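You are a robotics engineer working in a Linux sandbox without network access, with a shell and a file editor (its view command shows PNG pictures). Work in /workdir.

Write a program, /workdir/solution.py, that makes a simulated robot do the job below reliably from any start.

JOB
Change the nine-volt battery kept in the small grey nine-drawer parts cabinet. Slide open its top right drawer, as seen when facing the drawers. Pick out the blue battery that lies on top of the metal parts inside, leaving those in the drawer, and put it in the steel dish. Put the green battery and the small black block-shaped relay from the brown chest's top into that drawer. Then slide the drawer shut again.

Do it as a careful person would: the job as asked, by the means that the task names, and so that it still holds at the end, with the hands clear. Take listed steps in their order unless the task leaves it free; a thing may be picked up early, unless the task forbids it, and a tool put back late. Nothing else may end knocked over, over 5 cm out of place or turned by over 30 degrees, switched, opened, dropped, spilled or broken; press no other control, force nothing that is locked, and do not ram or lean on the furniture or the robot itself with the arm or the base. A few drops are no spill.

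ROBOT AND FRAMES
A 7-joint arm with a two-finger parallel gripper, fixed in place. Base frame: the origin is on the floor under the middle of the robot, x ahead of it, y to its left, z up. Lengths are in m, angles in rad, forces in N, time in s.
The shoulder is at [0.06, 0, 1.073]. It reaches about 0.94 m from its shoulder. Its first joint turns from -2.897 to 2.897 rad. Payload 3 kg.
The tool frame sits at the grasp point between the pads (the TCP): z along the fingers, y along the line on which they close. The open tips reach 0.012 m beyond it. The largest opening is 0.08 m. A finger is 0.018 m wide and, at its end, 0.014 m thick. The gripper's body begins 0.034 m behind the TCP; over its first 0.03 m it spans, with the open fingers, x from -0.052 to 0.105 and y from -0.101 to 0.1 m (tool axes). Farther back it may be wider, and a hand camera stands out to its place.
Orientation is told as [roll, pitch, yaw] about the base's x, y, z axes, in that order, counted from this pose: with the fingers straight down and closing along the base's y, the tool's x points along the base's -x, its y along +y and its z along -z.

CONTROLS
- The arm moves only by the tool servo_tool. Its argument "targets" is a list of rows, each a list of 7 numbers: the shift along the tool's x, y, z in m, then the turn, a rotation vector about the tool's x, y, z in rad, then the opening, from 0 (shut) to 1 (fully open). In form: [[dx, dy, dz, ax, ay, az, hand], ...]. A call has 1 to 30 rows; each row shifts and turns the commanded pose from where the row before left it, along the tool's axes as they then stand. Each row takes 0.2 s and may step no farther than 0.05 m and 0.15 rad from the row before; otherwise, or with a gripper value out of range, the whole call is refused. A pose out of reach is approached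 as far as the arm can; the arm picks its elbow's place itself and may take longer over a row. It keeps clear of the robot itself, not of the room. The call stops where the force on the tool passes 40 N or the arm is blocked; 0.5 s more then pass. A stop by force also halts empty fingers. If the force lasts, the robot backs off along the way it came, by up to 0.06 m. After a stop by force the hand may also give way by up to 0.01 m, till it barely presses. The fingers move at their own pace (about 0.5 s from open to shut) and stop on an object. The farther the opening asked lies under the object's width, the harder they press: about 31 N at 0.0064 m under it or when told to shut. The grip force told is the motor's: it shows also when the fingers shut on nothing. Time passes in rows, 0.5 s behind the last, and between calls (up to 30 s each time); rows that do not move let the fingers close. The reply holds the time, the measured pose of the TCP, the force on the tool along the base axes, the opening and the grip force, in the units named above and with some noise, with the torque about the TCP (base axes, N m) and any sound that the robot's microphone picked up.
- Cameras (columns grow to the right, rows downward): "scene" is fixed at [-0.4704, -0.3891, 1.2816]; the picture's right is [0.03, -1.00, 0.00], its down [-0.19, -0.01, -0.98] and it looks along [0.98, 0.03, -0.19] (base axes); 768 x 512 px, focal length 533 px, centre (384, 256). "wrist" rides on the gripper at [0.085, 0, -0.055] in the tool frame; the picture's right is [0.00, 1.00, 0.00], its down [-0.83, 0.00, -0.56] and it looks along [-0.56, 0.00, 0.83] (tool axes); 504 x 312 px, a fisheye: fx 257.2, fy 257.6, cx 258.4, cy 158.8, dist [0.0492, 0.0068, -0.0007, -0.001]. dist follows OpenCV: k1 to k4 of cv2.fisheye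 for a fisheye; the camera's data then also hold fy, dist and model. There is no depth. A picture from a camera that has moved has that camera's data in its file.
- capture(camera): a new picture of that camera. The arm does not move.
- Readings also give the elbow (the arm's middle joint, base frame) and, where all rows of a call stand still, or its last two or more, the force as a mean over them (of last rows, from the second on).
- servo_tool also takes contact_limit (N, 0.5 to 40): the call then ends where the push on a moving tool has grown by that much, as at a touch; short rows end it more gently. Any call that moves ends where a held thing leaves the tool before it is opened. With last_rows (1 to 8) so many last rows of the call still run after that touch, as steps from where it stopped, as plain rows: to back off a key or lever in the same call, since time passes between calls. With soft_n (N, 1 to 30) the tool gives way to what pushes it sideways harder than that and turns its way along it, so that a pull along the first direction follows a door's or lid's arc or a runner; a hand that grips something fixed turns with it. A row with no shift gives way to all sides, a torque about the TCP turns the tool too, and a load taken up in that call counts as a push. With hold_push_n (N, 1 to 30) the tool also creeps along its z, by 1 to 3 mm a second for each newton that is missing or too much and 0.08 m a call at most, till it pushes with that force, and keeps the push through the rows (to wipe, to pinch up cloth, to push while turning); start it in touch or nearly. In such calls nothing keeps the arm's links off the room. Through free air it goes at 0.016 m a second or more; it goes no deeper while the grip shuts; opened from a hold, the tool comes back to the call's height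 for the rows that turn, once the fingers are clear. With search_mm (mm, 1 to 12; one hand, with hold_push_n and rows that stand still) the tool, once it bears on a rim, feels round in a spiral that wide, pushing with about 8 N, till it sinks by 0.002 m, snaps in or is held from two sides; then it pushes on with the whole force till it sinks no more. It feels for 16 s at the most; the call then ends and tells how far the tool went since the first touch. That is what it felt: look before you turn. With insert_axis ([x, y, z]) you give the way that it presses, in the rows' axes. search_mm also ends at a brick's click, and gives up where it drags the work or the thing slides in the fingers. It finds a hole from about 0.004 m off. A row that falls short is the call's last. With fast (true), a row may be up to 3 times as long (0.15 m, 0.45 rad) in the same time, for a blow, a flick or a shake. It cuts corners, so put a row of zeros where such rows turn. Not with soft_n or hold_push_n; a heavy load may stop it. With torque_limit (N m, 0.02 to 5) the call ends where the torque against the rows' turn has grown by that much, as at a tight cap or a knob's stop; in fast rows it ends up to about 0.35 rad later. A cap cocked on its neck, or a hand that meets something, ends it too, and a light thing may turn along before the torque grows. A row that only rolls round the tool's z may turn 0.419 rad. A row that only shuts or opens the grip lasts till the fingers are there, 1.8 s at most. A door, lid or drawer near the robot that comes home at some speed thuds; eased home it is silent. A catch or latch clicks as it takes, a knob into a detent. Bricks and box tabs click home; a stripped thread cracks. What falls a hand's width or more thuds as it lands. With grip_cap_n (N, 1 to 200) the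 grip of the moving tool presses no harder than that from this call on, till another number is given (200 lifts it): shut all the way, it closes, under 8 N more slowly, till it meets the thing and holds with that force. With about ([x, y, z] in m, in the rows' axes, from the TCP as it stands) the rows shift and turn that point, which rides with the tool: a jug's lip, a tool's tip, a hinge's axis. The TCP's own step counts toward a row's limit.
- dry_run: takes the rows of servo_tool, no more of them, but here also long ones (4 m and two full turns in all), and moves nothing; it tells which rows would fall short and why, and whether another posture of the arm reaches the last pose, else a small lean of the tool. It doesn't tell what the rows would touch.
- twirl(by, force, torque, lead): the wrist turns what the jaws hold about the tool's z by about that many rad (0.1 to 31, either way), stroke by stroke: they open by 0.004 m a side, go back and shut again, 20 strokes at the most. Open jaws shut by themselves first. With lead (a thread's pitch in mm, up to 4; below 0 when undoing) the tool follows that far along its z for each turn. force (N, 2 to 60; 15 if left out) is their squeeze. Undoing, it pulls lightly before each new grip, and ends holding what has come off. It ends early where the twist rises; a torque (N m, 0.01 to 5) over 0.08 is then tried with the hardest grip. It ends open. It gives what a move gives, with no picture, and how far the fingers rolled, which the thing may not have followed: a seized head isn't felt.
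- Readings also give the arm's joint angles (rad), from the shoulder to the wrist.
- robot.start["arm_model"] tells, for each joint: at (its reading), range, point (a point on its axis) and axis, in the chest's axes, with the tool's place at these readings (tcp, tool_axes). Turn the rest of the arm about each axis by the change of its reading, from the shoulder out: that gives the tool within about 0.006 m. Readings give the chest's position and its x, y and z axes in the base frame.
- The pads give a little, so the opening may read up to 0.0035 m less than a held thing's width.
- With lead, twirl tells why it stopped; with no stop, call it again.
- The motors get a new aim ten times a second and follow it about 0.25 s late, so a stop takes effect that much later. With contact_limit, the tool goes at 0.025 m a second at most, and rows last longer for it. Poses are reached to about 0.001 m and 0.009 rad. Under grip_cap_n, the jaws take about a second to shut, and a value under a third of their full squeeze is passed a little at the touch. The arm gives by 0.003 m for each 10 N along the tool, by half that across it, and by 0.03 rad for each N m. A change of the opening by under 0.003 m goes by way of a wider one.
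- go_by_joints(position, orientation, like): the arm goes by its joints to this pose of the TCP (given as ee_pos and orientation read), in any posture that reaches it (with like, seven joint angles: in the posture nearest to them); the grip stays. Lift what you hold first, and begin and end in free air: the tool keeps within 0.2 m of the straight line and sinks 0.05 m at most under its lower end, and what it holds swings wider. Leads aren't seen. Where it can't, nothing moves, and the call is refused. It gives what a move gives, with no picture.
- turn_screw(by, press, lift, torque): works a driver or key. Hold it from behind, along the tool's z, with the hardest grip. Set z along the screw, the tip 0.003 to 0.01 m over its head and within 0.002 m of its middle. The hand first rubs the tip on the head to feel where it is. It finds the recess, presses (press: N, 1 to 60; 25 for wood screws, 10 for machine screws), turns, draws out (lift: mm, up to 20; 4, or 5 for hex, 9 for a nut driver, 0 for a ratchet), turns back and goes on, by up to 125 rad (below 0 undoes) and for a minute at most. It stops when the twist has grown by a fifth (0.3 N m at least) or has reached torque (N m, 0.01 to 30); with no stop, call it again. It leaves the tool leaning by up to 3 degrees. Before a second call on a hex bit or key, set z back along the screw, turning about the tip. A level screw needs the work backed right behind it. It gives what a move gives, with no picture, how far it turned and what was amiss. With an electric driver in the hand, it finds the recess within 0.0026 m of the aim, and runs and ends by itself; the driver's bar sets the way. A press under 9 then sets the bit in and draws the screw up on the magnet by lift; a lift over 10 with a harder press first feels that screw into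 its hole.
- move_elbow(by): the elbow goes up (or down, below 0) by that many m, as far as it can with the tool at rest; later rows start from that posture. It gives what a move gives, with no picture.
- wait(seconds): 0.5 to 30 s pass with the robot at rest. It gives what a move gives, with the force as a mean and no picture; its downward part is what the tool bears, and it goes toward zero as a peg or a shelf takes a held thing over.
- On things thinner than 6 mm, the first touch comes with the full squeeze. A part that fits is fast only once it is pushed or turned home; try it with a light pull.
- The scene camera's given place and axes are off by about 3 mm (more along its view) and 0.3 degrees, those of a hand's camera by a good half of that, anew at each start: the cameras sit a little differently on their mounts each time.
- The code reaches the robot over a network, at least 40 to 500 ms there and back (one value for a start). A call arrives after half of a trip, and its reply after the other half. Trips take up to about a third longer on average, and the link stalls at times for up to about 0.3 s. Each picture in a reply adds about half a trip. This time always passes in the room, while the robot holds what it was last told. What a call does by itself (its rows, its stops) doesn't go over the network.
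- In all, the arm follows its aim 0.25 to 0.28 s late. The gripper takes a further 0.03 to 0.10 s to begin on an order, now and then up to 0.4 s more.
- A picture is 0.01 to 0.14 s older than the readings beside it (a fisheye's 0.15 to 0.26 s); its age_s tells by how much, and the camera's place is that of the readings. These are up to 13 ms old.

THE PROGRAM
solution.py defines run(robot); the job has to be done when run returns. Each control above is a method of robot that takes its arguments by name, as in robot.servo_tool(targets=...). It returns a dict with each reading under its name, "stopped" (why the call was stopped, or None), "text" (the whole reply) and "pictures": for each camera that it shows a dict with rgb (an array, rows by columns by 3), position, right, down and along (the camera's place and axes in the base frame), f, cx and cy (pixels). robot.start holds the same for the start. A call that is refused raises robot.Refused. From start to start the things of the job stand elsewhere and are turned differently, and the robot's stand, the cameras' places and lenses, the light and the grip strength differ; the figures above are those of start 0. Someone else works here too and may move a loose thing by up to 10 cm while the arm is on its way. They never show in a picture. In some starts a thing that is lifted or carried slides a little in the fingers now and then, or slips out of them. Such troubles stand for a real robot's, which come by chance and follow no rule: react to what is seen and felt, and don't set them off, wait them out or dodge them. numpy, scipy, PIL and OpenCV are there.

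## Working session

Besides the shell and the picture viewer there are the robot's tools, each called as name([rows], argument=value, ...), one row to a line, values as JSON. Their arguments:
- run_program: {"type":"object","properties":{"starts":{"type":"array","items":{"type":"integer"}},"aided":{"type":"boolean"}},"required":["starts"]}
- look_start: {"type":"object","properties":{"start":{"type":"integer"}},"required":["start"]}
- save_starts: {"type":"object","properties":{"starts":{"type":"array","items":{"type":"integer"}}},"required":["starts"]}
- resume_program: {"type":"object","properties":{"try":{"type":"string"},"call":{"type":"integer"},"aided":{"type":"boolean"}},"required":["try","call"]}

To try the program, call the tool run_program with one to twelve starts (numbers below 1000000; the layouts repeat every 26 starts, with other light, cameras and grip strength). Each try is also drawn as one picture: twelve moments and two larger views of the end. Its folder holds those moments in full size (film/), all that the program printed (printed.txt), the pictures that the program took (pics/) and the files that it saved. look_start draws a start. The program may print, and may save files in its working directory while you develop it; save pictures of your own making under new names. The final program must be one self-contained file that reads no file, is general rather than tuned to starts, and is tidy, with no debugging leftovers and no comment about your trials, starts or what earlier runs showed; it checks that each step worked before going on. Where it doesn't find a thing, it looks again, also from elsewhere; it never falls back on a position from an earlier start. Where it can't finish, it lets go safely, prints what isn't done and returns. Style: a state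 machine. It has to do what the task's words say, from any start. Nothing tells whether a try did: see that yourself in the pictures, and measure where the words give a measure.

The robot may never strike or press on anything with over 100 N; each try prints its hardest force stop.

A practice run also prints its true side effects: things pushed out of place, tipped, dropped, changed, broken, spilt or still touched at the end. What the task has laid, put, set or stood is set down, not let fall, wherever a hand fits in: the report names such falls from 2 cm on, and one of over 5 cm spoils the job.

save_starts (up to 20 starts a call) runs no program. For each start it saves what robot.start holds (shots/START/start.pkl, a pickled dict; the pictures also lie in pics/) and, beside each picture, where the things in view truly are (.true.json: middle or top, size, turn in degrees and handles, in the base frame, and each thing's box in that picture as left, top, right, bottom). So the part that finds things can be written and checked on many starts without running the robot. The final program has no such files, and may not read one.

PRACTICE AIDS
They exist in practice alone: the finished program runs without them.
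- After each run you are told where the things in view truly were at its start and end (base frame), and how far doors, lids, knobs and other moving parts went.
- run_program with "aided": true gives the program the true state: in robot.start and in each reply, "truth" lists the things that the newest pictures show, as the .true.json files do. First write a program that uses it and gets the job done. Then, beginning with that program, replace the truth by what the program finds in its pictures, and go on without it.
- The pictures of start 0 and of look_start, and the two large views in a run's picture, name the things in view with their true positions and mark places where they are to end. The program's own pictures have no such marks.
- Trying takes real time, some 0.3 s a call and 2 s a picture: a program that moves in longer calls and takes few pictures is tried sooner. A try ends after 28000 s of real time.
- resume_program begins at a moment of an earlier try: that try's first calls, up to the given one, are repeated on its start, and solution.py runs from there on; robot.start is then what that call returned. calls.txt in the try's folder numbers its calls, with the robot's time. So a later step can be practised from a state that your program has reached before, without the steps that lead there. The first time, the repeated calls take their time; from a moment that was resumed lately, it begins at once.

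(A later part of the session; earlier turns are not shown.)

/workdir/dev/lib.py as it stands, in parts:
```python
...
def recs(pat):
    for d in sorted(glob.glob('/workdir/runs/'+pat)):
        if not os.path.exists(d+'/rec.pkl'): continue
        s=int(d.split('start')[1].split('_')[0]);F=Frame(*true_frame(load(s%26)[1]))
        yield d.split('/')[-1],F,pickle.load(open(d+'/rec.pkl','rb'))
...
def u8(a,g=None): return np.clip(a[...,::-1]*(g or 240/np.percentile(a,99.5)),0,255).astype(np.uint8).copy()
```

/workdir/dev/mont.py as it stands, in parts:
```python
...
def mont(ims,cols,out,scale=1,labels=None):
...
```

```bash
cd /workdir && cat src/60_job.py; cat dev/truth_eyes.py dev/logger.py dev/lib.py dev/build.sh dev/ed.py
```

```text
class Stuck(Exception):
    """The job can't go on."""


class Job:
    """The state machine: each state is a method that returns the next state."""

    LOOKOUTS = [((0.215, -0.20, 0.17), 0.1), ((0.215, -0.03, 0.12), 0.15), ((0.215, -0.40, 0.17), 0.1),
                ((0.12, -0.24, 0.20), 0.0), ((0.22, -0.10, 0.42), 0.3), ((0.20, -0.58, 0.22), 0.0)]
    MOST_VISITS = 30

    def __init__(self, robot):
        self.robot, self.arm, self.world = robot, Arm(robot), World()
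        self.eyes = Eyes(self.arm, self.world)
        self.name = None
        self.moving_aside = False
        self.put_aside = []
        self.opened = False

    def run(self):
        state, visits = self.find_cabinet, []
        while state:
            visits.append(state)
            try:
                if visits.count(state) > self.MOST_VISITS:
                    raise Stuck(f"no progress in the step {state.__name__}")
                state = state()
            except (Stuck, self.robot.Refused) as reason:
                print(f"Stopped: {reason}.")
                state = None if state == self.give_up else self.give_up
        self.report()

    # States

    def find_cabinet(self):
        """Finds the cabinet from afar, then measures it twice with the hand's camera."""
        arm = self.arm
        frame = self.eyes.search_cabinet(self.robot.start["pictures"]["scene"])
        for spin in (0.0, -1.2, 2.4, -1.2):
            if frame:
                break
            arm.follow([arm.pose + pose((0, 0, 0.02), spin=spin)])
            frame = self.eyes.search_cabinet(arm.picture("scene")) or self.eyes.search_cabinet(arm.picture("wrist"))
        if not frame:
            raise Stuck("the cabinet isn't to be seen")
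        arm.frame = frame
        pictures = []
        for position, pitch in (((0.20, -0.12, 0.42), 0.3), ((0.12, -0.05, 0.27), 0.5)):
            self.travel(self.planner().lookout(position, pitch), "look at the cabinet")
            pictures.append(arm.picture("wrist"))
            frame = self.eyes.measure_cabinet(pictures)
            if not frame:
                raise Stuck("the cabinet isn't where it seemed to be")
            arm.frame = frame
        return self.survey

    def survey(self):
        """Looks over the chest's top while the drawer hides nothing."""
        for lookout in self.LOOKOUTS[1::-1]:
            self.look_from(lookout)
        for name in (DISH, GREEN, RELAY):
            self.search(name)
        return self.choose_step

    def choose_step(self):
        world, self.moving_aside = self.world, False
        undone = self.undone()
        if not undone:
            return self.shut_drawer
        if world.drawer < DRAWER_TRAVEL - 0.015:
            for name in undone:
                covered = name in world.things and not world.in_drawer(name) and name not in self.put_aside \
                    and not Planner(self.arm, replace(world, drawer=DRAWER_TRAVEL + 0.006), name).grasp(name)
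                if covered:
                    self.name, self.moving_aside = name, True
                    return self.pick
            return self.open_drawer
        self.name = undone[0]
        return self.pick

    def open_drawer(self):
        """Feels for the drawer's front, pinches the tab and pulls it to its stop."""
        arm, world = self.arm, self.world
        self.travel(self.planner().lookout((world.drawer + 0.09, 0, DRAWER_RIM), 0.3), "come before the drawer")
        plan = self.travel(self.planner().tab_pinch(), "reach the drawer's tab")
        if arm.feel(shifted(plan.stations[1], (-0.012, 0, 0)), 3):
            arm.shift((0.0015, 0, 0))
        arm.grip(0)
        if 0.001 < arm.gap < 0.007:
            start = arm.pose[0]
            arm.shift((DRAWER_TRAVEL - world.drawer - 0.002, 0, 0), 0.005, contact_limit=12)
            if arm.gap > 0.001:
                world.drawer += arm.pose[0] - start
        arm.grip(plan.gap)
        arm.shift((0.022, 0, 0))
        self.look_into_drawer()
        self.opened |= world.drawer > DRAWER_TRAVEL - 0.015
        return self.choose_step

    def pick(self):
        """Closes in on the thing, looking again after each move, and takes it."""
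        arm, world, name = self.arm, self.world, self.name
        self.search(name)
        if name == BLUE:
            self.search(DISH)
        pitch = self.planner(name).dish_pitch(name) if name == BLUE and not self.moving_aside else 0.0
        for looks in range(5):
            plan = self.planner(name).grasp(name, pitch, self.moving_aside)
            if not plan:
                return self.make_room
            if looks and self.near(plan):
                break
            self.travel(plan, f"reach the {name}")
            self.eyes.look()
            if name not in world.things:
                return self.pick
        self.travel(plan, f"reach the {name}")
        hover, grasp = plan.stations[[0, -1]]
        if arm.feel(grasp, 3) and np.linalg.norm(arm.pose[:3] - grasp[:3]) > 0.004:
            return self.back_off(hover)
        arm.grip(0)
        slack = 0.03 if self.moving_aside else 0.005
        if arm.gap < 0.008 or abs(arm.gap - plan.load.width) > slack:
            arm.grip(plan.gap)
            return self.back_off(hover)
        arm.load = replace(plan.load, size=np.array([plan.load.size[0], arm.gap, plan.load.size[2]]))
        del world.things[name]
        arm.follow([hover], 0.015)
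        return self.place if self.still_held() else self.choose_step

    def place(self):
        """Carries the thing to its place, lowers it till it bears, and lets go."""
        arm, world, load = self.arm, self.world, self.arm.load
        to_dish = self.name == BLUE and not self.moving_aside
        for looks in range(5):
            if to_dish:
                self.search(DISH)
            planner = self.planner()
            plan = (planner.into_dish if to_dish else planner.aside if self.moving_aside else planner.into_drawer)(load)
            there = looks and plan and self.near(plan)
            self.travel(plan, f"put the {self.name} down")
            if not self.still_held():
                return self.choose_step
            if there:
                break
            self.eyes.look()
        self.set_down(plan)
        if self.moving_aside:
            self.put_aside.append(self.name)
        self.eyes.look()
        self.search(self.name)
        return self.choose_step

    def make_room(self):
        """For a thing that the hand can't take as it lies: move it aside, if need be with the drawer in."""
        if not self.moving_aside:
            self.moving_aside = True
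        elif self.world.drawer > 0.01 and not self.world.in_drawer(self.name):
            self.push_drawer()
        else:
            raise Stuck(f"the hand has no room to take the {self.name}")
        return self.pick

    def shut_drawer(self):
        self.push_drawer()
        return self.finish if self.world.drawer < 0.003 else self.shut_drawer

    def finish(self):
        self.look_from(self.LOOKOUTS[0])
        return self.choose_step if self.undone() else None

    def give_up(self):
        """Sets down what the hand holds and moves clear."""
        if self.still_held():
            self.set_down(self.travel(self.planner().aside(self.arm.load), "put down what it holds"))
        self.travel(self.planner().lookout(*self.LOOKOUTS[4]), "move clear")

    # Steps that the states share

    def planner(self, but=None):
        return Planner(self.arm, self.world, but)

    def undone(self):
        done = {BLUE: self.world.in_dish(BLUE), GREEN: self.world.in_drawer(GREEN), RELAY: self.world.in_drawer(RELAY)}
        return [name for name in done if not done[name]]

    def near(self, plan):
        apart = np.abs(plan.stations[0] - self.arm.pose)
        return apart[:3].max() < 0.015 and apart[3:].max() < 0.3

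    def travel(self, plan, purpose):
        if not plan:
            raise Stuck(f"the arm has no way to {purpose}")
        if not self.arm.load:
            self.arm.opening = plan.gap
        self.arm.follow(plan.way, 0.025 if self.arm.load else 0.035)
        return plan

    def still_held(self):
        if self.arm.load and self.arm.gap < 0.008:
            self.arm.load = None
        return self.arm.load is not None

    def back_off(self, hover):
        self.arm.follow([hover], 0.015)
        self.eyes.look()
        return self.pick

    def look_from(self, lookout):
        plan = self.planner().lookout(*lookout)
        if plan:
            self.travel(plan, "look round")
            self.eyes.look()

    def look_into_drawer(self):
        self.look_from(((0.085, 0, 0.335), 0.0))

    def search(self, name):
        """Looks from one place after another till the thing is in view."""
        for lookout in [None, *self.LOOKOUTS]:
            if self.world.dish if name == DISH else name in self.world.things:
                return
            self.look_from(lookout) if lookout else self.look_into_drawer()
        raise Stuck(f"the {name} isn't to be seen")

    def set_down(self, plan):
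        arm = self.arm
        hover, low = plan.stations[[0, -1]]
        arm.feel(shifted(low, -0.012 * UP), 2.5)
        if arm.pose[2] < low[2] - 0.003:
            arm.follow([low], 0.005)
        arm.grip(plan.gap)
        arm.load = None
        arm.follow([hover], 0.01)

    def push_drawer(self):
        arm, world = self.arm, self.world
        plan = self.travel(self.planner().drawer_push(), "reach the drawer's front")
        home = shifted(plan.stations[0], (-world.drawer - 0.02, 0, 0))
        arm.follow([shifted(home, (-0.006, 0, 0))], 0.004, contact_limit=9)
        world.drawer = max(0.0, arm.pose[0] - home[0])
        arm.shift((0.03, 0, 0.005))

    def report(self):
        goals = {BLUE: "dish", GREEN: "drawer", RELAY: "drawer"}
        left = [f"the {name} isn't in the {goals[name]}" for name in self.undone()]
        if self.world.drawer >= 0.003:
            left.append("the drawer isn't shut")
        print("Not done: " + "; ".join(left) + "." if left else "Done.")


def run(robot):
    Job(robot).run()

NAMES={'blue nine-volt battery':BLUE,'green nine-volt battery':GREEN,'black relay':RELAY}
class Eyes:
    def __init__(s,arm,world):
        s.arm,s.world=arm,world
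        t={t['name']:t for t in arm.robot.start['truth']}['top right parts cabinet drawer'];n=np.array(t['axis']);n/=np.linalg.norm(n)
        o=(np.array(t['handles'][0])-n*0.0086+np.array(t['centre'])+n*0.0744)/2-n*t['now'];o[2]=0.8
        s.F=Frame(o,np.arctan2(n[1],n[0]));s.cl={}
    def search_cabinet(s,p): return s.F
    def measure_cabinet(s,p): return s.F
    def look(s):
        o=s.arm.robot.capture(camera='wrist');w=s.world
        for t in o['truth']:
            n=t['name']
            if 'yaw' not in t or 'centre' not in t: continue
            b=Block(s.F.from_base(t['centre']),np.array(t['size']),np.radians(t['yaw'])-s.F.yaw)
            if n in NAMES and not(s.arm.load and s.arm.load.name==NAMES[n]): w.things[NAMES[n]]=b
            elif n=='steel dish': w.dish=Dish(b.centre*[1,1,0])
            elif 'board' in n or 'screwdriver' in n: s.cl[n]=b;w.clutter=list(s.cl.values())


import pickle as _pk, time as _tm, traceback as _tb
np.set_printoptions(precision=4,suppress=True,linewidth=200)
_LOG=open('log.txt','w');_REC=[]
def _log(*a): print(*a,file=_LOG,flush=True)
class _Spy:
    def __init__(s,r): s.r=r;s.start=r.start;s.Refused=r.Refused;s.n=0;s.job=None
    def __getattr__(s,k):
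        def f(**kw):
            o=getattr(s.r,k)(**kw);s.n+=1;a=s.job.arm
            if k=='capture':
                import copy
                w=s.job.world
                _REC.append(dict(n=s.n,cam=kw['camera'],pic=o['pictures'][kw['camera']],truth=o.get('truth'),reading={x:y for x,y in a.reading.items() if x not in('pictures','truth')},
                    load=a.load and vars(a.load).copy(),drawer=w.drawer,frame=vars(a.frame).copy(),things={n:vars(t).copy() for n,t in w.things.items()},dish=w.dish and w.dish.centre.copy(),clutter=[vars(t).copy() for t in w.clutter]))
                _log(f'  {s.n} capture {kw["camera"]} #{len(_REC)-1}')
            elif 'ee_pos' in o:
                old=a.reading;a.reading=o;p=a.pose;a.reading=old
                ex=[l for l in o['text'].split('\n') if l.split(':')[0] not in('clock','ee_pos','orientation','wrist_force','torque','finger_gap','gripper_force','joint angles','elbow','chest position','chest axes') and not l.startswith('joints allow')]
                _log(f'  {s.n} t{o["clock"]} {len(kw.get("targets",[]))}r',*[f'{x[:7]}={y}' for x,y in kw.items() if x!='targets'],p[:3],p[3:].round(2),'F',o['wrist_force'],'gap',o['finger_gap'],'q',np.round(o['joint angles'],1),' | '.join(ex)[:110])
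            return o
        return f
def _wrap(cls,name,after=None):
    f=getattr(cls,name)
    def g(self,*a,**k):
        if not after: _log('==',name,getattr(self,'name',''),'aside' if getattr(self,'moving_aside',0) else '','drawer %.4f'%self.world.drawer)
        r=f(self,*a,**k)
        if after: after(self,r)
        return r
    g.__name__=name;setattr(cls,name,g)
for _n in('find_cabinet','measure_cabinet','survey','open_drawer','pick','place','make_room','check','recover','shut_drawer','finish','give_up'):
    if hasattr(Job,_n): _wrap(Job,_n)
def _seen(e,r):
    w=e.world;_log('     seen',*[f'{n[:5]}{t.centre.round(3)}{np.degrees(t.yaw):.0f}/h{t.size[2]*1e3:.0f}' for n,t in w.things.items()],'dish',w.dish and w.dish.centre[:2].round(3),'clutter',[c.centre[:2].round(2).tolist() for c in w.clutter],'dr %.4f'%w.drawer)
_wrap(Eyes,'look',_seen)
for _n in('search_cabinet','measure_cabinet'): _wrap(Eyes,_n,lambda e,r:_log('     frame',r and (r.origin,round(float(np.degrees(r.yaw)),2))))
def run(robot):
    spy=_Spy(robot);job=Job(spy);spy.job=job;t=_tm.process_time()
    try: job.run()
    except Exception: _log(_tb.format_exc());raise
    finally:
        _log('cpu %.1f'%(_tm.process_time()-t),'undone',job.undone(),job.world.drawer);_pk.dump(_REC,open('rec.pkl','wb'))
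    return job
import os,glob,sys
os.environ['OMP_NUM_THREADS']=os.environ['OPENBLAS_NUM_THREADS']='1'
from tr import *
from mont import mont
for _f in sorted(glob.glob('/workdir/src/*.py')): exec(compile(open(_f).read(),_f,'exec'))
def recs(pat):
    for d in sorted(glob.glob('/workdir/runs/'+pat)):
        if not os.path.exists(d+'/rec.pkl'): continue
        s=int(d.split('start')[1].split('_')[0]);F=Frame(*true_frame(load(s%26)[1]))
        yield d.split('/')[-1],F,pickle.load(open(d+'/rec.pkl','rb'))
def rgbat(v,P): return np.dstack([v.sample(v.rgb[...,k],P) for k in range(3)])
def u8(a,g=None): return np.clip(a[...,::-1]*(g or 240/np.percentile(a,99.5)),0,255).astype(np.uint8).copy()
#!/bin/bash
cd /workdir
case $1 in
truth) cat src/10*.py src/20*.py dev/truth_eyes.py src/[4-9]*.py dev/logger.py > ${2:-solution.py};;
log) cat src/*.py dev/logger.py > ${2:-solution.py};;
final) cat src/*.py > ${2:-solution.py};;
esac
def sub(f,a,b):
    f='/workdir/'+f
    s=open(f).read();assert s.count(a)==1,(f,a,s.count(a));open(f,'w').write(s.replace(a,b))
def between(f,a,b,new):
    f='/workdir/'+f
    s=open(f).read();i=s.index(a);j=s.index(b,i);open(f,'w').write(s[:i]+new+s[j:])
```

```bash
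cd /workdir && cat dev/tr.py dev/t5.py dev/t6.py dev/t7.py dev/mont.py dev/mock.py; cat runs/005_start2/log.txt | cut -c1-230 | head -120
```

```text
import pickle,json,numpy as np
np.set_printoptions(precision=3,suppress=True,linewidth=200)
def load(s):
    d=pickle.load(open(f'/workdir/shots/{s}/start.pkl','rb'));T={}
    for c in('wrist','scene'):
        for t in json.load(open(f'/workdir/shots/{s}/pics/000_{c}.true.json'))['things']: T[t['name']]=t
    return d,T
def true_frame(T):
    t=T['top right parts cabinet drawer'];n=np.array(t['axis']);n/=np.linalg.norm(n)
    o=(np.array(t['handles'][0])-n*0.0086+np.array(t['centre'])+n*0.0744)/2-n*t['now'];o[2]=0.8
    return o,np.arctan2(n[1],n[0])
from lib import *
def err(F,G): return np.round(F.from_base(G.origin)[:2]*1e3,1),round(np.degrees((G.yaw-F.yaw+np.pi)%(2*np.pi)-np.pi),2)
if len(sys.argv)<2:
  for s in sorted(map(int,os.listdir('../shots'))):
    d,T=load(s);F=Frame(*true_frame(T));p=d['pictures']['scene']
    r=[fit_front([View(p)], g, BARS, dark_line, (0.03, 0.018, 0.01)) for g in cabinet_guesses(p)];i=int(np.argmax([a for _,a in r]))
    print(s,i,*err(F,r[i][0]),'%.2f'%r[i][1],'w%.2f'%max([0]+[a for g,a in r if np.linalg.norm(err(F,g)[0])>70]),end=' || ' if s%3<2 else '\n')
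for n,F,R in recs(sys.argv[1] if len(sys.argv)>1 else '*'):
    G=Frame(F.origin+[.02,-.015,0],F.yaw+.04);o=[]
    G,a=fit_front([View(R[0]['pic'])],G,BARS,dark_line,(0.03, 0.018, 0.01));o+=[*err(F,G),'%.2f |'%a]
    for k in(1,2):
        G,a=fit_front([View(r['pic']) for r in R[:k]],G,OUTLINE,cabinet_edge,(0.02, 0.008, 0.005));o+=[*err(F,G),'%.2f |'%a]
    print(n,*o)
from lib import *
ims=[]
ac=np.arange(-.016,.016,.00025)
V=[(View(r['pic']),F) for n,F,R in recs('005*') for r in R[:2]]+[(View(load(s)[0]['pictures']['scene']),Frame(*true_frame(load(s)[1]))) for s in(6,15,22)]
order=np.r_[np.arange(0,24,2),np.arange(1,24,2)]
for v,F in V:
    col=[]
    for i in order:
        P=F.to_base(BAR_POINTS[i][:,None]+ac[None,:,None]*BAR_ACROSS[i]);a=rgbat(v,P);im=cv2.resize(u8(a,200/max(20,np.percentile(a,80))),(128,30));im[-2:]=0;im[:5,64]=(0,0,255);im[:5,[42,86]]=(0,255,255);col.append(im)
    ims.append(np.pad(np.vstack(col),((0,0),(0,4),(0,0))))
mont(ims,len(ims),'m1.png')
from lib import *
ims=[]
D={n:R for n,F,R in recs('005*')}
for n,k in(('005_start2',2),('005_start2',4),('005_start7',3),('005_start7',8),('005_start8',3)):
    a=D[n][k]['pic']['rgb'].astype(np.float32);b=cv2.GaussianBlur(a,(0,0),1)+3
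    l=np.log(b);ims+=[u8(a,2),np.clip(128+300*(l[...,0]-l[...,1]),0,255).astype(np.uint8),np.clip(128+300*(l[...,2]-l[...,1]),0,255).astype(np.uint8)]
mont(ims,3,'m1.png')
import sys,cv2,numpy as np
def mont(ims,cols,out,scale=1,labels=None):
    h=max(i.shape[0] for i in ims); w=max(i.shape[1] for i in ims)
    rows=(len(ims)+cols-1)//cols
    M=np.zeros((rows*h,cols*w,3),np.uint8)
    for k,i in enumerate(ims):
        i=i.copy()
        if i.ndim==2: i=cv2.cvtColor(i,cv2.COLOR_GRAY2BGR)
        if labels: cv2.putText(i,str(labels[k]),(4,18),0,0.6,(0,255,255),1)
        M[k//cols*h:k//cols*h+i.shape[0],k%cols*w:k%cols*w+i.shape[1]]=i
    if scale!=1: M=cv2.resize(M,None,fx=scale,fy=scale,interpolation=cv2.INTER_AREA if scale<1 else cv2.INTER_CUBIC)
    cv2.imwrite(out,M)
if __name__=='__main__':
    out,cols,scale=sys.argv[1],int(sys.argv[2]),float(sys.argv[3])
    mont([cv2.imread(f) for f in sys.argv[4:]],cols,out,scale,[f.replace('/pics','').replace('.png','')[-24:] for f in sys.argv[4:]])
"""kinematic mock of the robot for planner tests"""
import sys,os,time,io,contextlib
os.environ['OMP_NUM_THREADS']=os.environ['OPENBLAS_NUM_THREADS']='1'
from tr import *
tag=sys.argv[3] if len(sys.argv)>3 else 'a'
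os.makedirs('/tmp/mock'+tag,exist_ok=True);os.system(f'/workdir/dev/build.sh truth /tmp/mock{tag}/sol.py');os.chdir('/tmp/mock'+tag);sys.path.insert(0,'.')
import sol;from sol import *
class Mock:
    class Refused(Exception):pass
    def __init__(s,n):
        d,T=load(n%26);s.start=d;s.K=Kinematics(d);s.F=Frame(*true_frame(T));s.q=s.K.rest.copy();s.gap=.08;s.dr=0;s.held=None;s.t=0;s.sl=9;s.el=9;s.notes=[]
        s.T={k:T[k] for k in['top right parts cabinet drawer','steel dish',*NAMES]}
        if n>=26:
            rng=np.random.default_rng(n);P=[]
            for k,r in(('steel dish',.046),('green nine-volt battery',.028),('black relay',.017),('board',.05)):
                while 1:
                    p=rng.uniform([r+.002,-.35],[.26,.07])
                    if all(np.linalg.norm(p-a)>r+b+.01 for a,b in P):break
                P.append((p,r));s.T.setdefault(k,dict(name=k,size=[.09,.05,.016]));s.T[k]['centre']=s.F.to_base([*p,s.T[k]['size'][2]/2]);s.T[k]['yaw']=rng.uniform(-180,180)
            s.notes.append(str([a.round(2).tolist() for a,b in P[:3]]))
        d['truth']=list(s.T.values())
    def capture(s,camera): return dict(pictures={camera:None},truth=list(s.T.values()))
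    def servo_tool(s,targets,contact_limit=None,**kw):
        p,R,_,_=s.K.forward(s.q[None]);p,R=p[0],R[0];stop=None
        for r in targets:
            assert np.linalg.norm(r[:3])<=.05 and np.linalg.norm(r[3:6])<=.15
            p0=p;p=p+R@r[:3];R=R@turn(r[3:6]);s.t+=.2
            c=s.F.from_base(p);A=s.F.axes.T@R;tip=c[0]-abs(A[0,2])*TIP-abs(A[0,0])*.009;old=s.dr
            if s.held=='tab': s.dr+=c[0]-s.F.from_base(p0)[0]
            elif contact_limit and not s.held and s.gap<.023 and abs(c[1])<.05 and .24<c[2]<.285 and s.dr-.006<tip<s.dr:
                s.dr=max(0,tip)
                if tip<0: p=p-s.F.axes[:,0]*tip;stop='touch'
            for k in NAMES:
                if s.F.from_base(s.T[k]['centre'])[2]>.2 and s.held!=k: s.T[k]['centre']=s.T[k]['centre']+s.F.axes[:,0]*(s.dr-old)
            if s.held in NAMES:
                t=s.T[s.held];t['centre']=p+R@s.rel;x=R@s.relx;t['yaw']=np.degrees(np.arctan2(x[1],x[0]));c=s.F.from_base(t['centre'])
                fl=METAL_TOP if c[2]>.2 else .004 if np.linalg.norm((t['centre']-s.T['steel dish']['centre'])[:2])<.04 else 0
                if contact_limit and p[2]<p0[2]-.001 and c[2]-t['size'][2]/2<fl: stop='touch';dz=fl-c[2]+t['size'][2]/2;p=p+dz*UP;t['centre']+=dz*UP
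            q,ok=s.K.solve(p[None],R[None],s.q);s.q=q[0];s.sl=min(s.sl,s.K.slack(s.q));s.el=min(s.el,s.K.forward(q)[2][0,3,2])
            if not ok[0]: stop='short';s.notes.append('SHORT')
            g=r[6]*.08
            if g==0 and s.gap>0 and not s.held:
                s.gap=0;P=pose_of(c,A)
                if abs(c[2]-TAB_HEIGHT)<.004 and abs(tip-s.dr)<.006: s.held='tab';s.gap=.003;s.notes.append('tab%.0f/%.0f'%(np.degrees(np.arctan2(-P[3],P[4])),np.degrees(P[5])))
                for k in NAMES:
                    t=s.T[k]
                    if np.linalg.norm(t['centre']-p)<.022:
                        s.held=k;s.rel=(t['centre']-p)@R;x=turn(np.radians(t['yaw'])*UP)[:,0]@R;s.relx=x;s.gap=t['size'][0 if abs(x[1])>.71 else 1]
                        s.notes.append('%s(l%.0f s%.0f w%.0f)'%(k[:3],np.degrees(np.linalg.norm(P[3:5])),np.degrees(P[5]),s.gap*1e3))
            elif g>0:
                if s.held and s.held[:4]=='blue': P=pose_of(c,A);s.notes.append('>(l%.0f s%.0f z%.0f)'%(np.degrees(np.linalg.norm(P[3:5])),np.degrees(P[5]),1e3*c[2]-12.5))
                s.gap=g;s.held=None
            if stop:break
        p,R,_,_=s.K.forward(s.q[None])
        return {'stopped':stop,'text':str(stop or ''),'clock':round(s.t,1),'ee_pos':p[0],'orientation':Rotation.from_matrix(R[0]*[-1,1,-1]).as_euler('xyz'),'wrist_force':[0,0,0],'finger_gap':s.gap,'joint angles':s.q}
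for n in range(int(sys.argv[1]),int(sys.argv[2])):
    m=Mock(n);t=time.time();b=io.StringIO();sol._log('START',n)
    with contextlib.redirect_stdout(b): sol.run(m)
    print(n,b.getvalue().replace('\n',' ')[:75],'t%.0f cpu%.0f sl%.2f el%.2f'%(m.t,time.time()-t,m.sl,m.el),*m.notes,flush=True)
== find_cabinet None  drawer 0.0000
     frame (array([ 0.7606, -0.15  ,  0.8   ]), 180.0)
  1 t2.1 7r [ 0.2003 -0.1198  0.4201] [ 0.   0.3 -0. ] F [-1.1, -0.1, -0.1] gap 0.08 q [ 0.1 -0.4 -0.1  2.2 -0.   1.1 -0. ] 
  2 capture wrist #0
     frame (array([ 0.7606, -0.15  ,  0.8   ]), 180.0)
  3 t4.6 7r [ 0.1203 -0.0497  0.2696] [-0.    0.5   0.01] F [0.4, -0.4, 0.2] gap 0.08 q [ 0.1 -0.1 -0.3  2.3  0.2  0.4 -0.3] 
  4 capture wrist #1
     frame (array([ 0.7606, -0.15  ,  0.8   ]), 180.0)
== survey None  drawer 0.0000
  5 t7.1 7r [ 0.2138 -0.0317  0.1203] [-0.    0.15 -0.  ] F [1.1, 0.4, -0.4] gap 0.08 q [ 0.1  0.1 -0.3  2.5  0.1  0.5 -0.3] 
  6 capture wrist #2
     seen blue [-0.055 -0.     0.267]0/h17 green[ 0.214 -0.029  0.008]-59/h17 relay[0.049 0.004 0.008]-329/h16 dish [ 0.217 -0.209] clutter [[0.15, -0.36]] dr 0.0000
  7 t9.7 7r [ 0.2153 -0.2001  0.1683] [ 0.   0.1 -0. ] F [0.0, -0.3, 0.0] gap 0.08 q [ 0.2 -0.1 -0.1  2.5 -0.   0.6  0.1] 
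  8 capture wrist #3
     seen blue [-0.055 -0.     0.267]0/h17 green[ 0.214 -0.029  0.008]-59/h17 relay[0.049 0.004 0.008]-329/h16 dish [ 0.217 -0.209] clutter [[0.15, -0.36]] dr 0.0000
== pick relay aside drawer 0.0000
  9 t13.2 9r [0.073  0.0193 0.07  ] [-0.25  0.42  0.54] F [1.4, 0.5, -0.2] gap 0.034 q [-0.3  0.5  0.   2.   0.9  0.4 -1.6] 
  10 capture wrist #4
     seen blue [-0.055 -0.     0.267]0/h17 green[ 0.214 -0.029  0.008]-59/h17 relay[0.049 0.004 0.008]-329/h16 dish [ 0.217 -0.209] clutter [[0.15, -0.36]] dr 0.0000
  11 t14.9 2r [0.0722 0.0181 0.0703] [-0.25  0.42  0.54] F [-0.2, -0.2, -0.4] gap 0.034 q [-0.3  0.5  0.   2.   0.9  0.4 -1.6] 
  12 t20.1 22r contact=3 [0.0482 0.0034 0.0169] [-0.25  0.42  0.54] F [-0.5, -0.2, -0.2] gap 0.034 q [-0.3  0.7  0.1  1.9  0.9  0.4 -1.6] 
  13 t21.2 1r [0.0482 0.0034 0.017 ] [-0.25  0.42  0.55] F [-1.2, -0.1, 0.2] gap 0.0132 q [-0.3  0.7  0.1  1.9  0.9  0.4 -1.6] mean force: [0.21, -0.07, -0.1]
  14 t23.2 6r [0.0727 0.0191 0.0699] [-0.25  0.42  0.55] F [0.8, -1.0, 0.3] gap 0.0132 q [-0.3  0.5  0.   2.   0.9  0.5 -1.6] 
== place relay aside drawer 0.0000
  15 t27.3 16r [ 0.1716 -0.0925  0.0708] [-0.48 -0.12  1.83] F [-0.7, -0.5, 0.5] gap 0.0132 q [-0.4  0.4  0.1  2.1  0.5  1.  -2.4] 
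  16 capture wrist #5
     seen blue [-0.055 -0.     0.267]0/h17 green[ 0.214 -0.029  0.008]-59/h17 dish [ 0.217 -0.209] clutter [[0.15, -0.36]] dr 0.0000
  17 t32.9 22r [ 0.2485 -0.4407  0.0688] [0.   0.49 0.01] F [-1.0, 0.0, 0.4] gap 0.0132 q [ 1.6  0.5 -0.9  2.5  0.4 -0.   0.4] 
  18 capture wrist #6
     seen blue [-0.055 -0.     0.267]0/h17 green[ 0.214 -0.029  0.008]-59/h17 dish [ 0.217 -0.209] clutter [[0.15, -0.36], [0.09, -0.7]] dr 0.0000
  19 t34.4 2r [ 0.2477 -0.4399  0.0697] [-0.    0.49 -0.  ] F [0.3, -0.1, -0.1] gap 0.0132 q [ 1.6  0.5 -0.9  2.5  0.4 -0.   0.4] 
  20 t39.5 25r contact=2.5 [ 0.2244 -0.4396  0.0169] [-0.    0.49 -0.  ] F [0.2, -0.1, 1.1] gap 0.0132 q [ 1.3  0.6 -0.6  2.4  0.4 -0.1  0.4] stopped in row 22: the force on the tool changed by as much as was asked; the commanded 
  21 t40.6 1r [ 0.2243 -0.4396  0.0169] [-0.    0.49 -0.  ] F [0.4, 0.4, 0.4] gap 0.0284 q [ 1.3  0.6 -0.6  2.4  0.4 -0.1  0.4] mean force: [0.19, -0.14, -0.05]
  22 t42.8 7r [ 0.2493 -0.4411  0.0694] [ 0.    0.49 -0.  ] F [0.1, 0.3, 0.1] gap 0.0284 q [ 1.6  0.5 -0.9  2.5  0.4 -0.   0.4] 
  23 capture wrist #7
     seen blue [-0.055 -0.     0.267]0/h17 green[ 0.214 -0.029  0.008]-59/h17 relay[ 0.226 -0.44   0.008]0/h16 dish [ 0.217 -0.209] clutter [[0.15, -0.36], [0.09, -0.7]] dr 0.0000
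== open_drawer relay  drawer 0.0000
  24 t47.3 16r [0.089  0.0012 0.2897] [-0.   0.3  0. ] F [0.0, -0.8, -0.5] gap 0.0799 q [ 1.8 -0.2 -2.   2.  -0.2  0.8 -0.1] 
  25 t52.0 19r [0.0443 0.0157 0.2508] [-1.01  1.2  -0.87] F [-1.1, 0.0, -0.2] gap 0.0217 q [ 1.5 -1.3 -1.6  2.   0.6  0.3 -0.5] 
  26 t55.1 14r contact=3 [0.0146 0.0159 0.2508] [-1.01  1.2  -0.87] F [-1.3, 0.4, -0.5] gap 0.0218 q [ 1.6 -1.3 -1.7  1.9  0.6  0.4 -0.5] stopped in row 12: the force on the tool changed by as much as was asked; the commanded pose
  27 t56.3 2r [0.0162 0.0171 0.2508] [-1.01  1.2  -0.87] F [0.2, -0.7, 0.4] gap 0.0217 q [ 1.6 -1.3 -1.7  1.9  0.6  0.4 -0.5] 
  28 t57.4 1r [0.0163 0.0171 0.2513] [-1.01  1.2  -0.87] F [-0.3, 0.3, 1.9] gap 0.003 q [ 1.6 -1.3 -1.7  1.9  0.6  0.4 -0.5] mean force: [-0.06, 0.21, 0.88]
  29 t63.3 26r contact=12 [0.1402 0.017  0.2511] [-1.    1.21 -0.88] F [-0.3, -2.1, 0.5] gap 0.003 q [ 1.2 -1.3 -1.6  2.3  0.7  0.3 -0.5] 
  30 t64.5 1r [0.1402 0.0165 0.2511] [-1.    1.21 -0.88] F [-0.2, -0.1, -0.4] gap 0.0219 q [ 1.2 -1.3 -1.6  2.3  0.7  0.3 -0.5] mean force: [-0.11, -0.37, -0.08]
  31 t65.8 3r [0.1622 0.0165 0.2509] [-1.    1.21 -0.88] F [-0.1, 1.1, 0.6] gap 0.0219 q [ 1.1 -1.3 -1.6  2.4  0.7  0.3 -0.5] 
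  32 t72.0 25r [0.0844 0.0008 0.3351] [-0.  0.  0.] F [0.0, -0.1, 0.3] gap 0.0796 q [ 0.7  0.4 -1.1  1.6  0.4  1.4 -0.5] 
  33 capture wrist #8
     seen blue [0.069 0.    0.267]0/h17 green[ 0.214 -0.029  0.008]-59/h17 relay[ 0.226 -0.44   0.008]0/h16 dish [ 0.217 -0.209] clutter [[0.15, -0.36], [0.09, -0.7]] dr 0.1239
== pick blue battery  drawer 0.1239
  34 t73.7 2r [ 0.0694 -0.0008  0.3323] [-0.  0.  0.] F [0.9, -0.9, -1.0] gap 0.0457 q [ 0.6  0.5 -1.1  1.5  0.4  1.4 -0.5] 
  35 capture wrist #9
     seen blue [0.069 0.    0.267]0/h17 green[ 0.214 -0.029  0.008]-59/h17 relay[ 0.226 -0.44   0.008]0/h16 dish [ 0.217 -0.209] clutter [[0.15, -0.36], [0.09, -0.7]] dr 0.1239
  36 t75.2 2r [0.0688 0.0001 0.3335] [ 0.   -0.01 -0.  ] F [0.1, 1.1, 0.4] gap 0.0457 q [ 0.6  0.5 -1.1  1.5  0.4  1.4 -0.5] 
  37 t80.3 22r contact=3 [0.0689 0.     0.2723] [-0.    0.   -0.01] F [0.8, -1.3, 0.1] gap 0.0457 q [ 0.6  0.5 -1.   1.6  0.5  1.3 -0.5] 
  38 t82.0 1r [ 0.069  -0.0002  0.2722] [-0.  0.  0.] F [-0.8, 0.0, -0.8] gap 0.0251 q [ 0.6  0.5 -1.   1.6  0.5  1.3 -0.5] mean force: [0.06, 0.01, 0.2]
  39 t83.9 6r [ 0.068  -0.0002  0.333 ] [ 0. -0.  0.] F [0.5, 0.8, -0.2] gap 0.0251 q [ 0.6  0.5 -1.1  1.5  0.4  1.4 -0.5] 
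== place blue battery  drawer 0.1239
  40 t90.0 25r [ 0.2154 -0.2092  0.0855] [-0.  0.  0.] F [-1.1, -0.5, -0.7] gap 0.0251 q [ 1.2  0.3 -1.   2.4  0.5  0.6 -0.2] 
  41 capture wrist #10
     seen green[ 0.214 -0.029  0.008]-59/h17 relay[ 0.226 -0.44   0.008]0/h16 dish [ 0.217 -0.209] clutter [[0.15, -0.36], [0.09, -0.7]] dr 0.1239
  42 t91.8 2r [ 0.2167 -0.2087  0.0857] [-0.  0.  0.] F [0.7, -0.4, -1.1] gap 0.0251 q [ 1.2  0.3 -1.   2.4  0.5  0.6 -0.2] 
  43 t97.5 25r contact=2.5 [ 0.217  -0.2082  0.0179] [-0.  0.  0.] F [-0.2, 0.0, 0.8] gap 0.0251 q [ 1.   0.5 -0.8  2.4  0.7  0.5 -0.4] stopped in row 25: the force on the tool changed by as much as was asked; the commanded pose n
  44 t98.8 3r [ 0.2168 -0.2089  0.0261] [-0.  0.  0.] F [0.3, 0.4, 0.2] gap 0.0251 q [ 1.   0.5 -0.8  2.4  0.7  0.5 -0.4] 
  45 t100.3 1r [ 0.2168 -0.2089  0.0261] [-0.  0.  0.] F [-0.1, -0.5, 0.4] gap 0.0302 q [ 1.   0.5 -0.8  2.4  0.7  0.5 -0.4] mean force: [0.11, 0.01, 0.24]
  46 t102.4 7r [ 0.2162 -0.2097  0.086 ] [ 0. -0.  0.] F [0.2, -0.9, -0.2] gap 0.0302 q [ 1.2  0.3 -1.   2.4  0.4  0.6 -0.2] 
  47 capture wrist #11
     seen green[ 0.214 -0.029  0.008]-59/h17 relay[ 0.226 -0.44   0.008]0/h16 blue [ 0.217 -0.209  0.012]-360/h17 dish [ 0.217 -0.209] clutter [[0.15, -0.36], [0.09, -0.7]] dr 0.1239
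== pick green battery  drawer 0.1239
  48 t105.8 11r [ 0.2194 -0.0366  0.0739] [ 0.15  0.09 -1.03] F [0.8, 0.3, -0.4] gap 0.0462 q [ 1.1  0.5 -1.2  2.5  0.7  0.5  0.3] 
  49 capture wrist #12
     seen green[ 0.214 -0.029  0.008]-59/h17 relay[ 0.226 -0.44   0.008]0/h16 blue [ 0.217 -0.209  0.012]-360/h17 dish [ 0.217 -0.209] clutter [[0.15, -0.36], [0.09, -0.7]] dr 0.1239
  50 t107.3 2r [ 0.2192 -0.0381  0.0737] [ 0.15  0.09 -1.03] F [-0.1, -0.5, -0.4] gap 0.0462 q [ 1.1  0.5 -1.2  2.5  0.7  0.5  0.4] 
  51 t112.2 21r contact=3 [ 0.2134 -0.0296  0.0146] [ 0.15  0.09 -1.03] F [-0.1, 0.5, -0.1] gap 0.0462 q [ 0.8  0.6 -0.9  2.4  0.9  0.4  0.2] 
  52 t113.9 1r [ 0.2134 -0.0298  0.0145] [ 0.15  0.09 -1.03] F [-0.6, 0.0, -0.1] gap 0.0251 q [ 0.8  0.6 -0.9  2.4  0.9  0.4  0.2] mean force: [-0.16, 0.03, 0.06]
  53 t115.8 6r [ 0.2188 -0.0381  0.0744] [ 0.15  0.09 -1.03] F [-1.1, 0.0, -0.7] gap 0.0251 q [ 1.1  0.5 -1.2  2.5  0.7  0.5  0.3] 
== place green battery  drawer 0.1239
  54 t122.2 27r [ 0.0508 -0.01    0.3321] [ 0.01  0.18 -0.  ] F [-0.2, -0.4, -0.1] gap 0.0254 q [ 0.7  0.4 -1.1  1.6  0.4  1.1 -0.5] 
  55 capture wrist #13
     seen relay[ 0.226 -0.44   0.008]0/h16 blue [ 0.217 -0.209  0.012]-360/h17 dish [ 0.217 -0.209] clutter [[0.15, -0.36], [0.09, -0.7]] dr 0.1239
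  56 t123.7 2r [ 0.0481 -0.0072  0.3332] [ 0.01  0.18 -0.  ] F [0.9, -0.1, -0.9] gap 0.0254 q [ 0.7  0.4 -1.1  1.6  0.5  1.2 -0.5] 
  57 t128.5 26r contact=2.5 [ 0.0392 -0.0071  0.2804] [-0.    0.17  0.01] F [0.1, 0.1, 0.1] gap 0.0254 q [ 0.6  0.5 -1.   1.7  0.5  1.1 -0.5] stopped in row 20: the force on the tool changed by as much as was asked; the commanded 
  58 t129.6 1r [ 0.0399 -0.0077  0.2805] [-0.    0.17  0.01] F [-0.4, 0.2, -0.3] gap 0.0303 q [ 0.6  0.5 -1.   1.7  0.5  1.1 -0.5] mean force: [0.15, -0.2, 0.23]
  59 t131.8 7r [ 0.0484 -0.0082  0.3324] [ 0.    0.17 -0.  ] F [0.6, -0.5, 0.2] gap 0.0303 q [ 0.7  0.4 -1.1  1.6  0.5  1.2 -0.5] 
  60 capture wrist #14
     seen relay[ 0.226 -0.44   0.008]0/h16 blue [ 0.217 -0.209  0.012]-360/h17 green[ 0.039 -0.007  0.267]-360/h17 dish [ 0.217 -0.209] clutter [[0.15, -0.36], [0.09, -0.7]] dr 0.1239
== pick relay  drawer 0.1239
  61 t137.7 24r [ 0.2252 -0.4402  0.0761] [ 0.  0. -0.] F [-0.3, 0.6, 0.2] gap 0.0339 q [ 1.3  0.5 -0.8  2.2  0.5  0.7  0.2] 
  62 capture wrist #15
     seen relay[ 0.226 -0.44   0.008]0/h16 blue [ 0.217 -0.209  0.012]-360/h17 green[ 0.039 -0.007  0.267]-360/h17 dish [ 0.217 -0.209] clutter [[0.15, -0.36], [0.09, -0.7]] dr 0.1239
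  63 t139.2 2r [ 0.2255 -0.4397  0.0737] [ 0. -0.  0.] F [-0.9, -0.6, -0.2] gap 0.0339 q [ 1.4  0.5 -0.8  2.2  0.5  0.7  0.2] 
  64 t144.2 21r contact=3 [ 0.2264 -0.4401  0.0127] [ 0. -0.  0.] F [-1.1, -0.6, 0.0] gap 0.0339 q [ 1.2  0.6 -0.7  2.2  0.7  0.6  0.1] 
  65 t145.3 1r [ 0.2264 -0.44    0.0126] [ 0. -0.  0.] F [0.0, 0.2, 0.1] gap 0.0133 q [ 1.2  0.6 -0.7  2.2  0.7  0.6  0.1] mean force: [0.04, 0.15, -0.45]
  66 t147.3 6r [ 0.2257 -0.4402  0.0746] [-0.   -0.   -0.01] F [0.1, -0.6, 0.0] gap 0.0133 q [ 1.4  0.5 -0.8  2.2  0.5  0.7  0.2] 
== place relay  drawer 0.1239
  67 t154.2 30r [ 0.0958 -0.0669  0.3333] [-0.    0.01  0.  ] F [0.5, -0.8, -0.4] gap 0.0133 q [ 0.8  0.3 -1.1  1.7  0.3  1.3 -0.3] 
  68 t155.7 4r [0.0865 0.0074 0.3338] [-0.    0.01  0.  ] F [0.5, -0.9, 0.6] gap 0.0133 q [ 0.6  0.4 -1.1  1.6  0.4  1.4 -0.5] 
  69 capture wrist #16
     seen blue [ 0.217 -0.209  0.012]-360/h17 green[ 0.039 -0.007  0.267]-360/h17 dish [ 0.217 -0.209] clutter [[0.15, -0.36], [0.09, -0.7]] dr 0.1239
  70 t157.3 2r [0.0856 0.0077 0.3312] [-0. -0.  0.] F [-0.4, -0.3, 1.0] gap 0.0133 q [ 0.6  0.4 -1.1  1.6  0.4  1.4 -0.5] 
  71 t162.4 25r contact=2.5 [0.0855 0.0083 0.2709] [-0. -0.  0.] F [-0.3, 0.4, 0.2] gap 0.0133 q [ 0.6  0.5 -1.   1.7  0.4  1.2 -0.5] stopped in row 22: the force on the tool changed by as much as was asked; the commanded pose now
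  72 t163.6 1r [0.0856 0.0081 0.2708] [0. 0. 0.] F [-0.5, 0.4, -0.6] gap 0.0182 q [ 0.6  0.5 -1.   1.7  0.4  1.2 -0.5] mean force: [0.29, -0.16, 0.31]
  73 t166.1 8r [0.0853 0.008  0.3316] [-0. -0. -0.] F [-0.1, -0.1, -0.9] gap 0.0182 q [ 0.6  0.4 -1.   1.6  0.4  1.4 -0.5] 
  74 capture wrist #17
     seen blue [ 0.217 -0.209  0.012]-360/h17 green[ 0.039 -0.007  0.267]-360/h17 relay[0.085 0.008 0.266]-360/h16 dish [ 0.217 -0.209] clutter [[0.15, -0.36], [0.09, -0.7]] dr 0.1239
== shut_drawer relay  drawer 0.1239
  75 t169.8 13r [0.1594 0.0002 0.277 ] [-0.    0.79 -0.  ] F [-0.4, -0.4, 0.1] gap 0.0001 q [ 0.8 -0.3 -1.2  2.5 -0.2 -0.  -0.2] 
  76 t176.6 30r contact=9 [0.0399 0.0007 0.2761] [ 0.    0.78 -0.  ] F [0.7, 0.4, 0.1] gap 0.0001 q [ 2.  -0.3 -2.2  2.2 -0.2  0.1 -0.2] 
  77 t179.0 9r contact=9 [0.0143 0.     0.2773] [ 0.    0.79 -0.  ] F [-4.0, 1.0, 1.7] gap 0.0001 q [ 2.1 -0.4 -2.3  2.1 -0.2  0.1 -0.1] heard: click | stopped in row 9: the force on the tool changed by as much as was asked; the c
  78 t180.4 3r [ 0.0447 -0.0003  0.2809] [ 0.    0.79 -0.  ] F [0.1, 0.4, -0.1] gap 0.0001 q [ 1.9 -0.3 -2.1  2.2 -0.2  0.1 -0.2] 
== finish relay  drawer 0.0000
  79 t184.6 17r [ 0.2148 -0.2     0.1716] [ 0.01  0.09 -0.  ] F [0.1, 0.2, 0.7] gap 0.0801 q [ 0.9 -0.1 -0.8  2.5 -0.1  0.7  0.2] 
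  80 capture wrist #18
     seen blue [ 0.217 -0.209  0.012]-360/h17 green[-0.085 -0.007  0.267]-360/h17 relay[-0.039  0.008  0.266]-360/h16 dish [ 0.217 -0.209] clutter [[0.15, -0.36], [0.09, -0.7]] dr 0.0000
cpu 3.7 undone [] 0.0
```

```bash
cd /workdir/dev && cat > t8.py <<'E'
from lib import *
for name,F,R in recs(sys.argv[1]):
    ims=[u8(np.asarray(r['pic']['rgb'],np.float32),1) for r in R if r['cam']=='wrist']
    mont(ims,4,'m1.png',0.9,[str(i) for i in range(len(ims))])
    print(name,len(ims))
    for t in R[3]['truth']: print(t)
E
python t8.py 005_start2
```

```text
005_start2 19
{'name': 'top right parts cabinet drawer', 'centre': [0.835, -0.15, 1.032], 'handles': [[0.752, -0.15, 1.051]], 'moves': 'slides', 'axis': [-1.0, 0.0, 0.0], 'now': 0.0, 'shut_open': [0.0, 0.125]}
{'name': 'blue nine-volt battery', 'centre': [0.816, -0.15, 1.067], 'size': [0.048, 0.026, 0.017], 'yaw': 180.0, 'tilt': 0, 'foot_top_z': [1.058, 1.075]}
{'name': 'steel dish', 'centre': [0.544, 0.059, 0.82], 'size': [0.09, 0.088, 0.04], 'yaw': -140.0, 'tilt': 0, 'foot_top_z': [0.8, 0.84]}
{'name': 'green nine-volt battery', 'centre': [0.547, -0.121, 0.808], 'size': [0.048, 0.026, 0.017], 'yaw': 121.0, 'tilt': 0, 'foot_top_z': [0.8, 0.817]}
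{'name': 'top right parts cabinet drawer inside', 'top': [0.836, -0.15, 1.006], 'size': [0.115, 0.145], 'yaw': -90.0}
{'name': 'black relay', 'centre': [0.712, -0.154, 0.808], 'size': [0.028, 0.014, 0.016], 'yaw': -149.0, 'tilt': 0, 'foot_top_z': [0.8, 0.816]}
{'name': 'small green circuit board', 'centre': [0.61, 0.21, 0.806], 'size': [0.1, 0.05, 0.013], 'yaw': -105.0, 'tilt': 0, 'foot_top_z': [0.8, 0.813]}
{'name': 'middle left parts cabinet drawer', 'centre': [0.835, 0.109, 0.935], 'handles': [[0.752, 0.109, 0.954]], 'moves': 'slides', 'axis': [-1.0, 0.0, 0.0], 'now': 0.0, 'shut_open': [0.0, 0.125]}
{'name': 'middle middle parts cabinet drawer', 'centre': [0.835, -0.02, 0.935], 'handles': [[0.752, -0.02, 0.954]], 'moves': 'slides', 'axis': [-1.0, 0.0, 0.0], 'now': 0.0, 'shut_open': [0.0, 0.125]}
{'name': 'blue electrolytic capacitor', 'centre': [0.837, 0.109, 1.019], 'size': [0.018, 0.018, 0.025], 'yaw': -150.0, 'tilt': 0, 'foot_top_z': [1.006, 1.031]}
{'name': 'top left parts cabinet drawer', 'centre': [0.835, 0.109, 1.032], 'handles': [[0.752, 0.109, 1.051]], 'moves': 'slides', 'axis': [-1.0, 0.0, 0.0], 'now': 0.0, 'shut_open': [0.0, 0.125]}
{'name': 'green ring choke', 'centre': [0.836, -0.02, 0.915], 'size': [0.03, 0.028, 0.012], 'yaw': -160.0, 'tilt': 0, 'foot_top_z': [0.909, 0.921]}
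{'name': 'top middle parts cabinet drawer', 'centre': [0.835, -0.02, 1.032], 'handles': [[0.752, -0.02, 1.051]], 'moves': 'slides', 'axis': [-1.0, 0.0, 0.0], 'now': 0.0, 'shut_open': [0.0, 0.125]}
{'name': 'bottom left parts cabinet drawer', 'centre': [0.835, 0.109, 0.838], 'handles': [[0.752, 0.109, 0.856]], 'moves': 'slides', 'axis': [-1.0, 0.0, 0.0], 'now': 0.0, 'shut_open': [0.0, 0.125]}
{'name': 'bottom middle parts cabinet drawer', 'centre': [0.835, -0.02, 0.838], 'handles': [[0.752, -0.02, 0.856]], 'moves': 'slides', 'axis': [-1.0, 0.0, 0.0], 'now': 0.0, 'shut_open': [0.0, 0.125]}
{'name': 'black electrolytic capacitor', 'centre': [0.837, 0.109, 0.827], 'size': [0.022, 0.021, 0.03], 'yaw': 180.0, 'tilt': 0, 'foot_top_z': [0.812, 0.842]}
```

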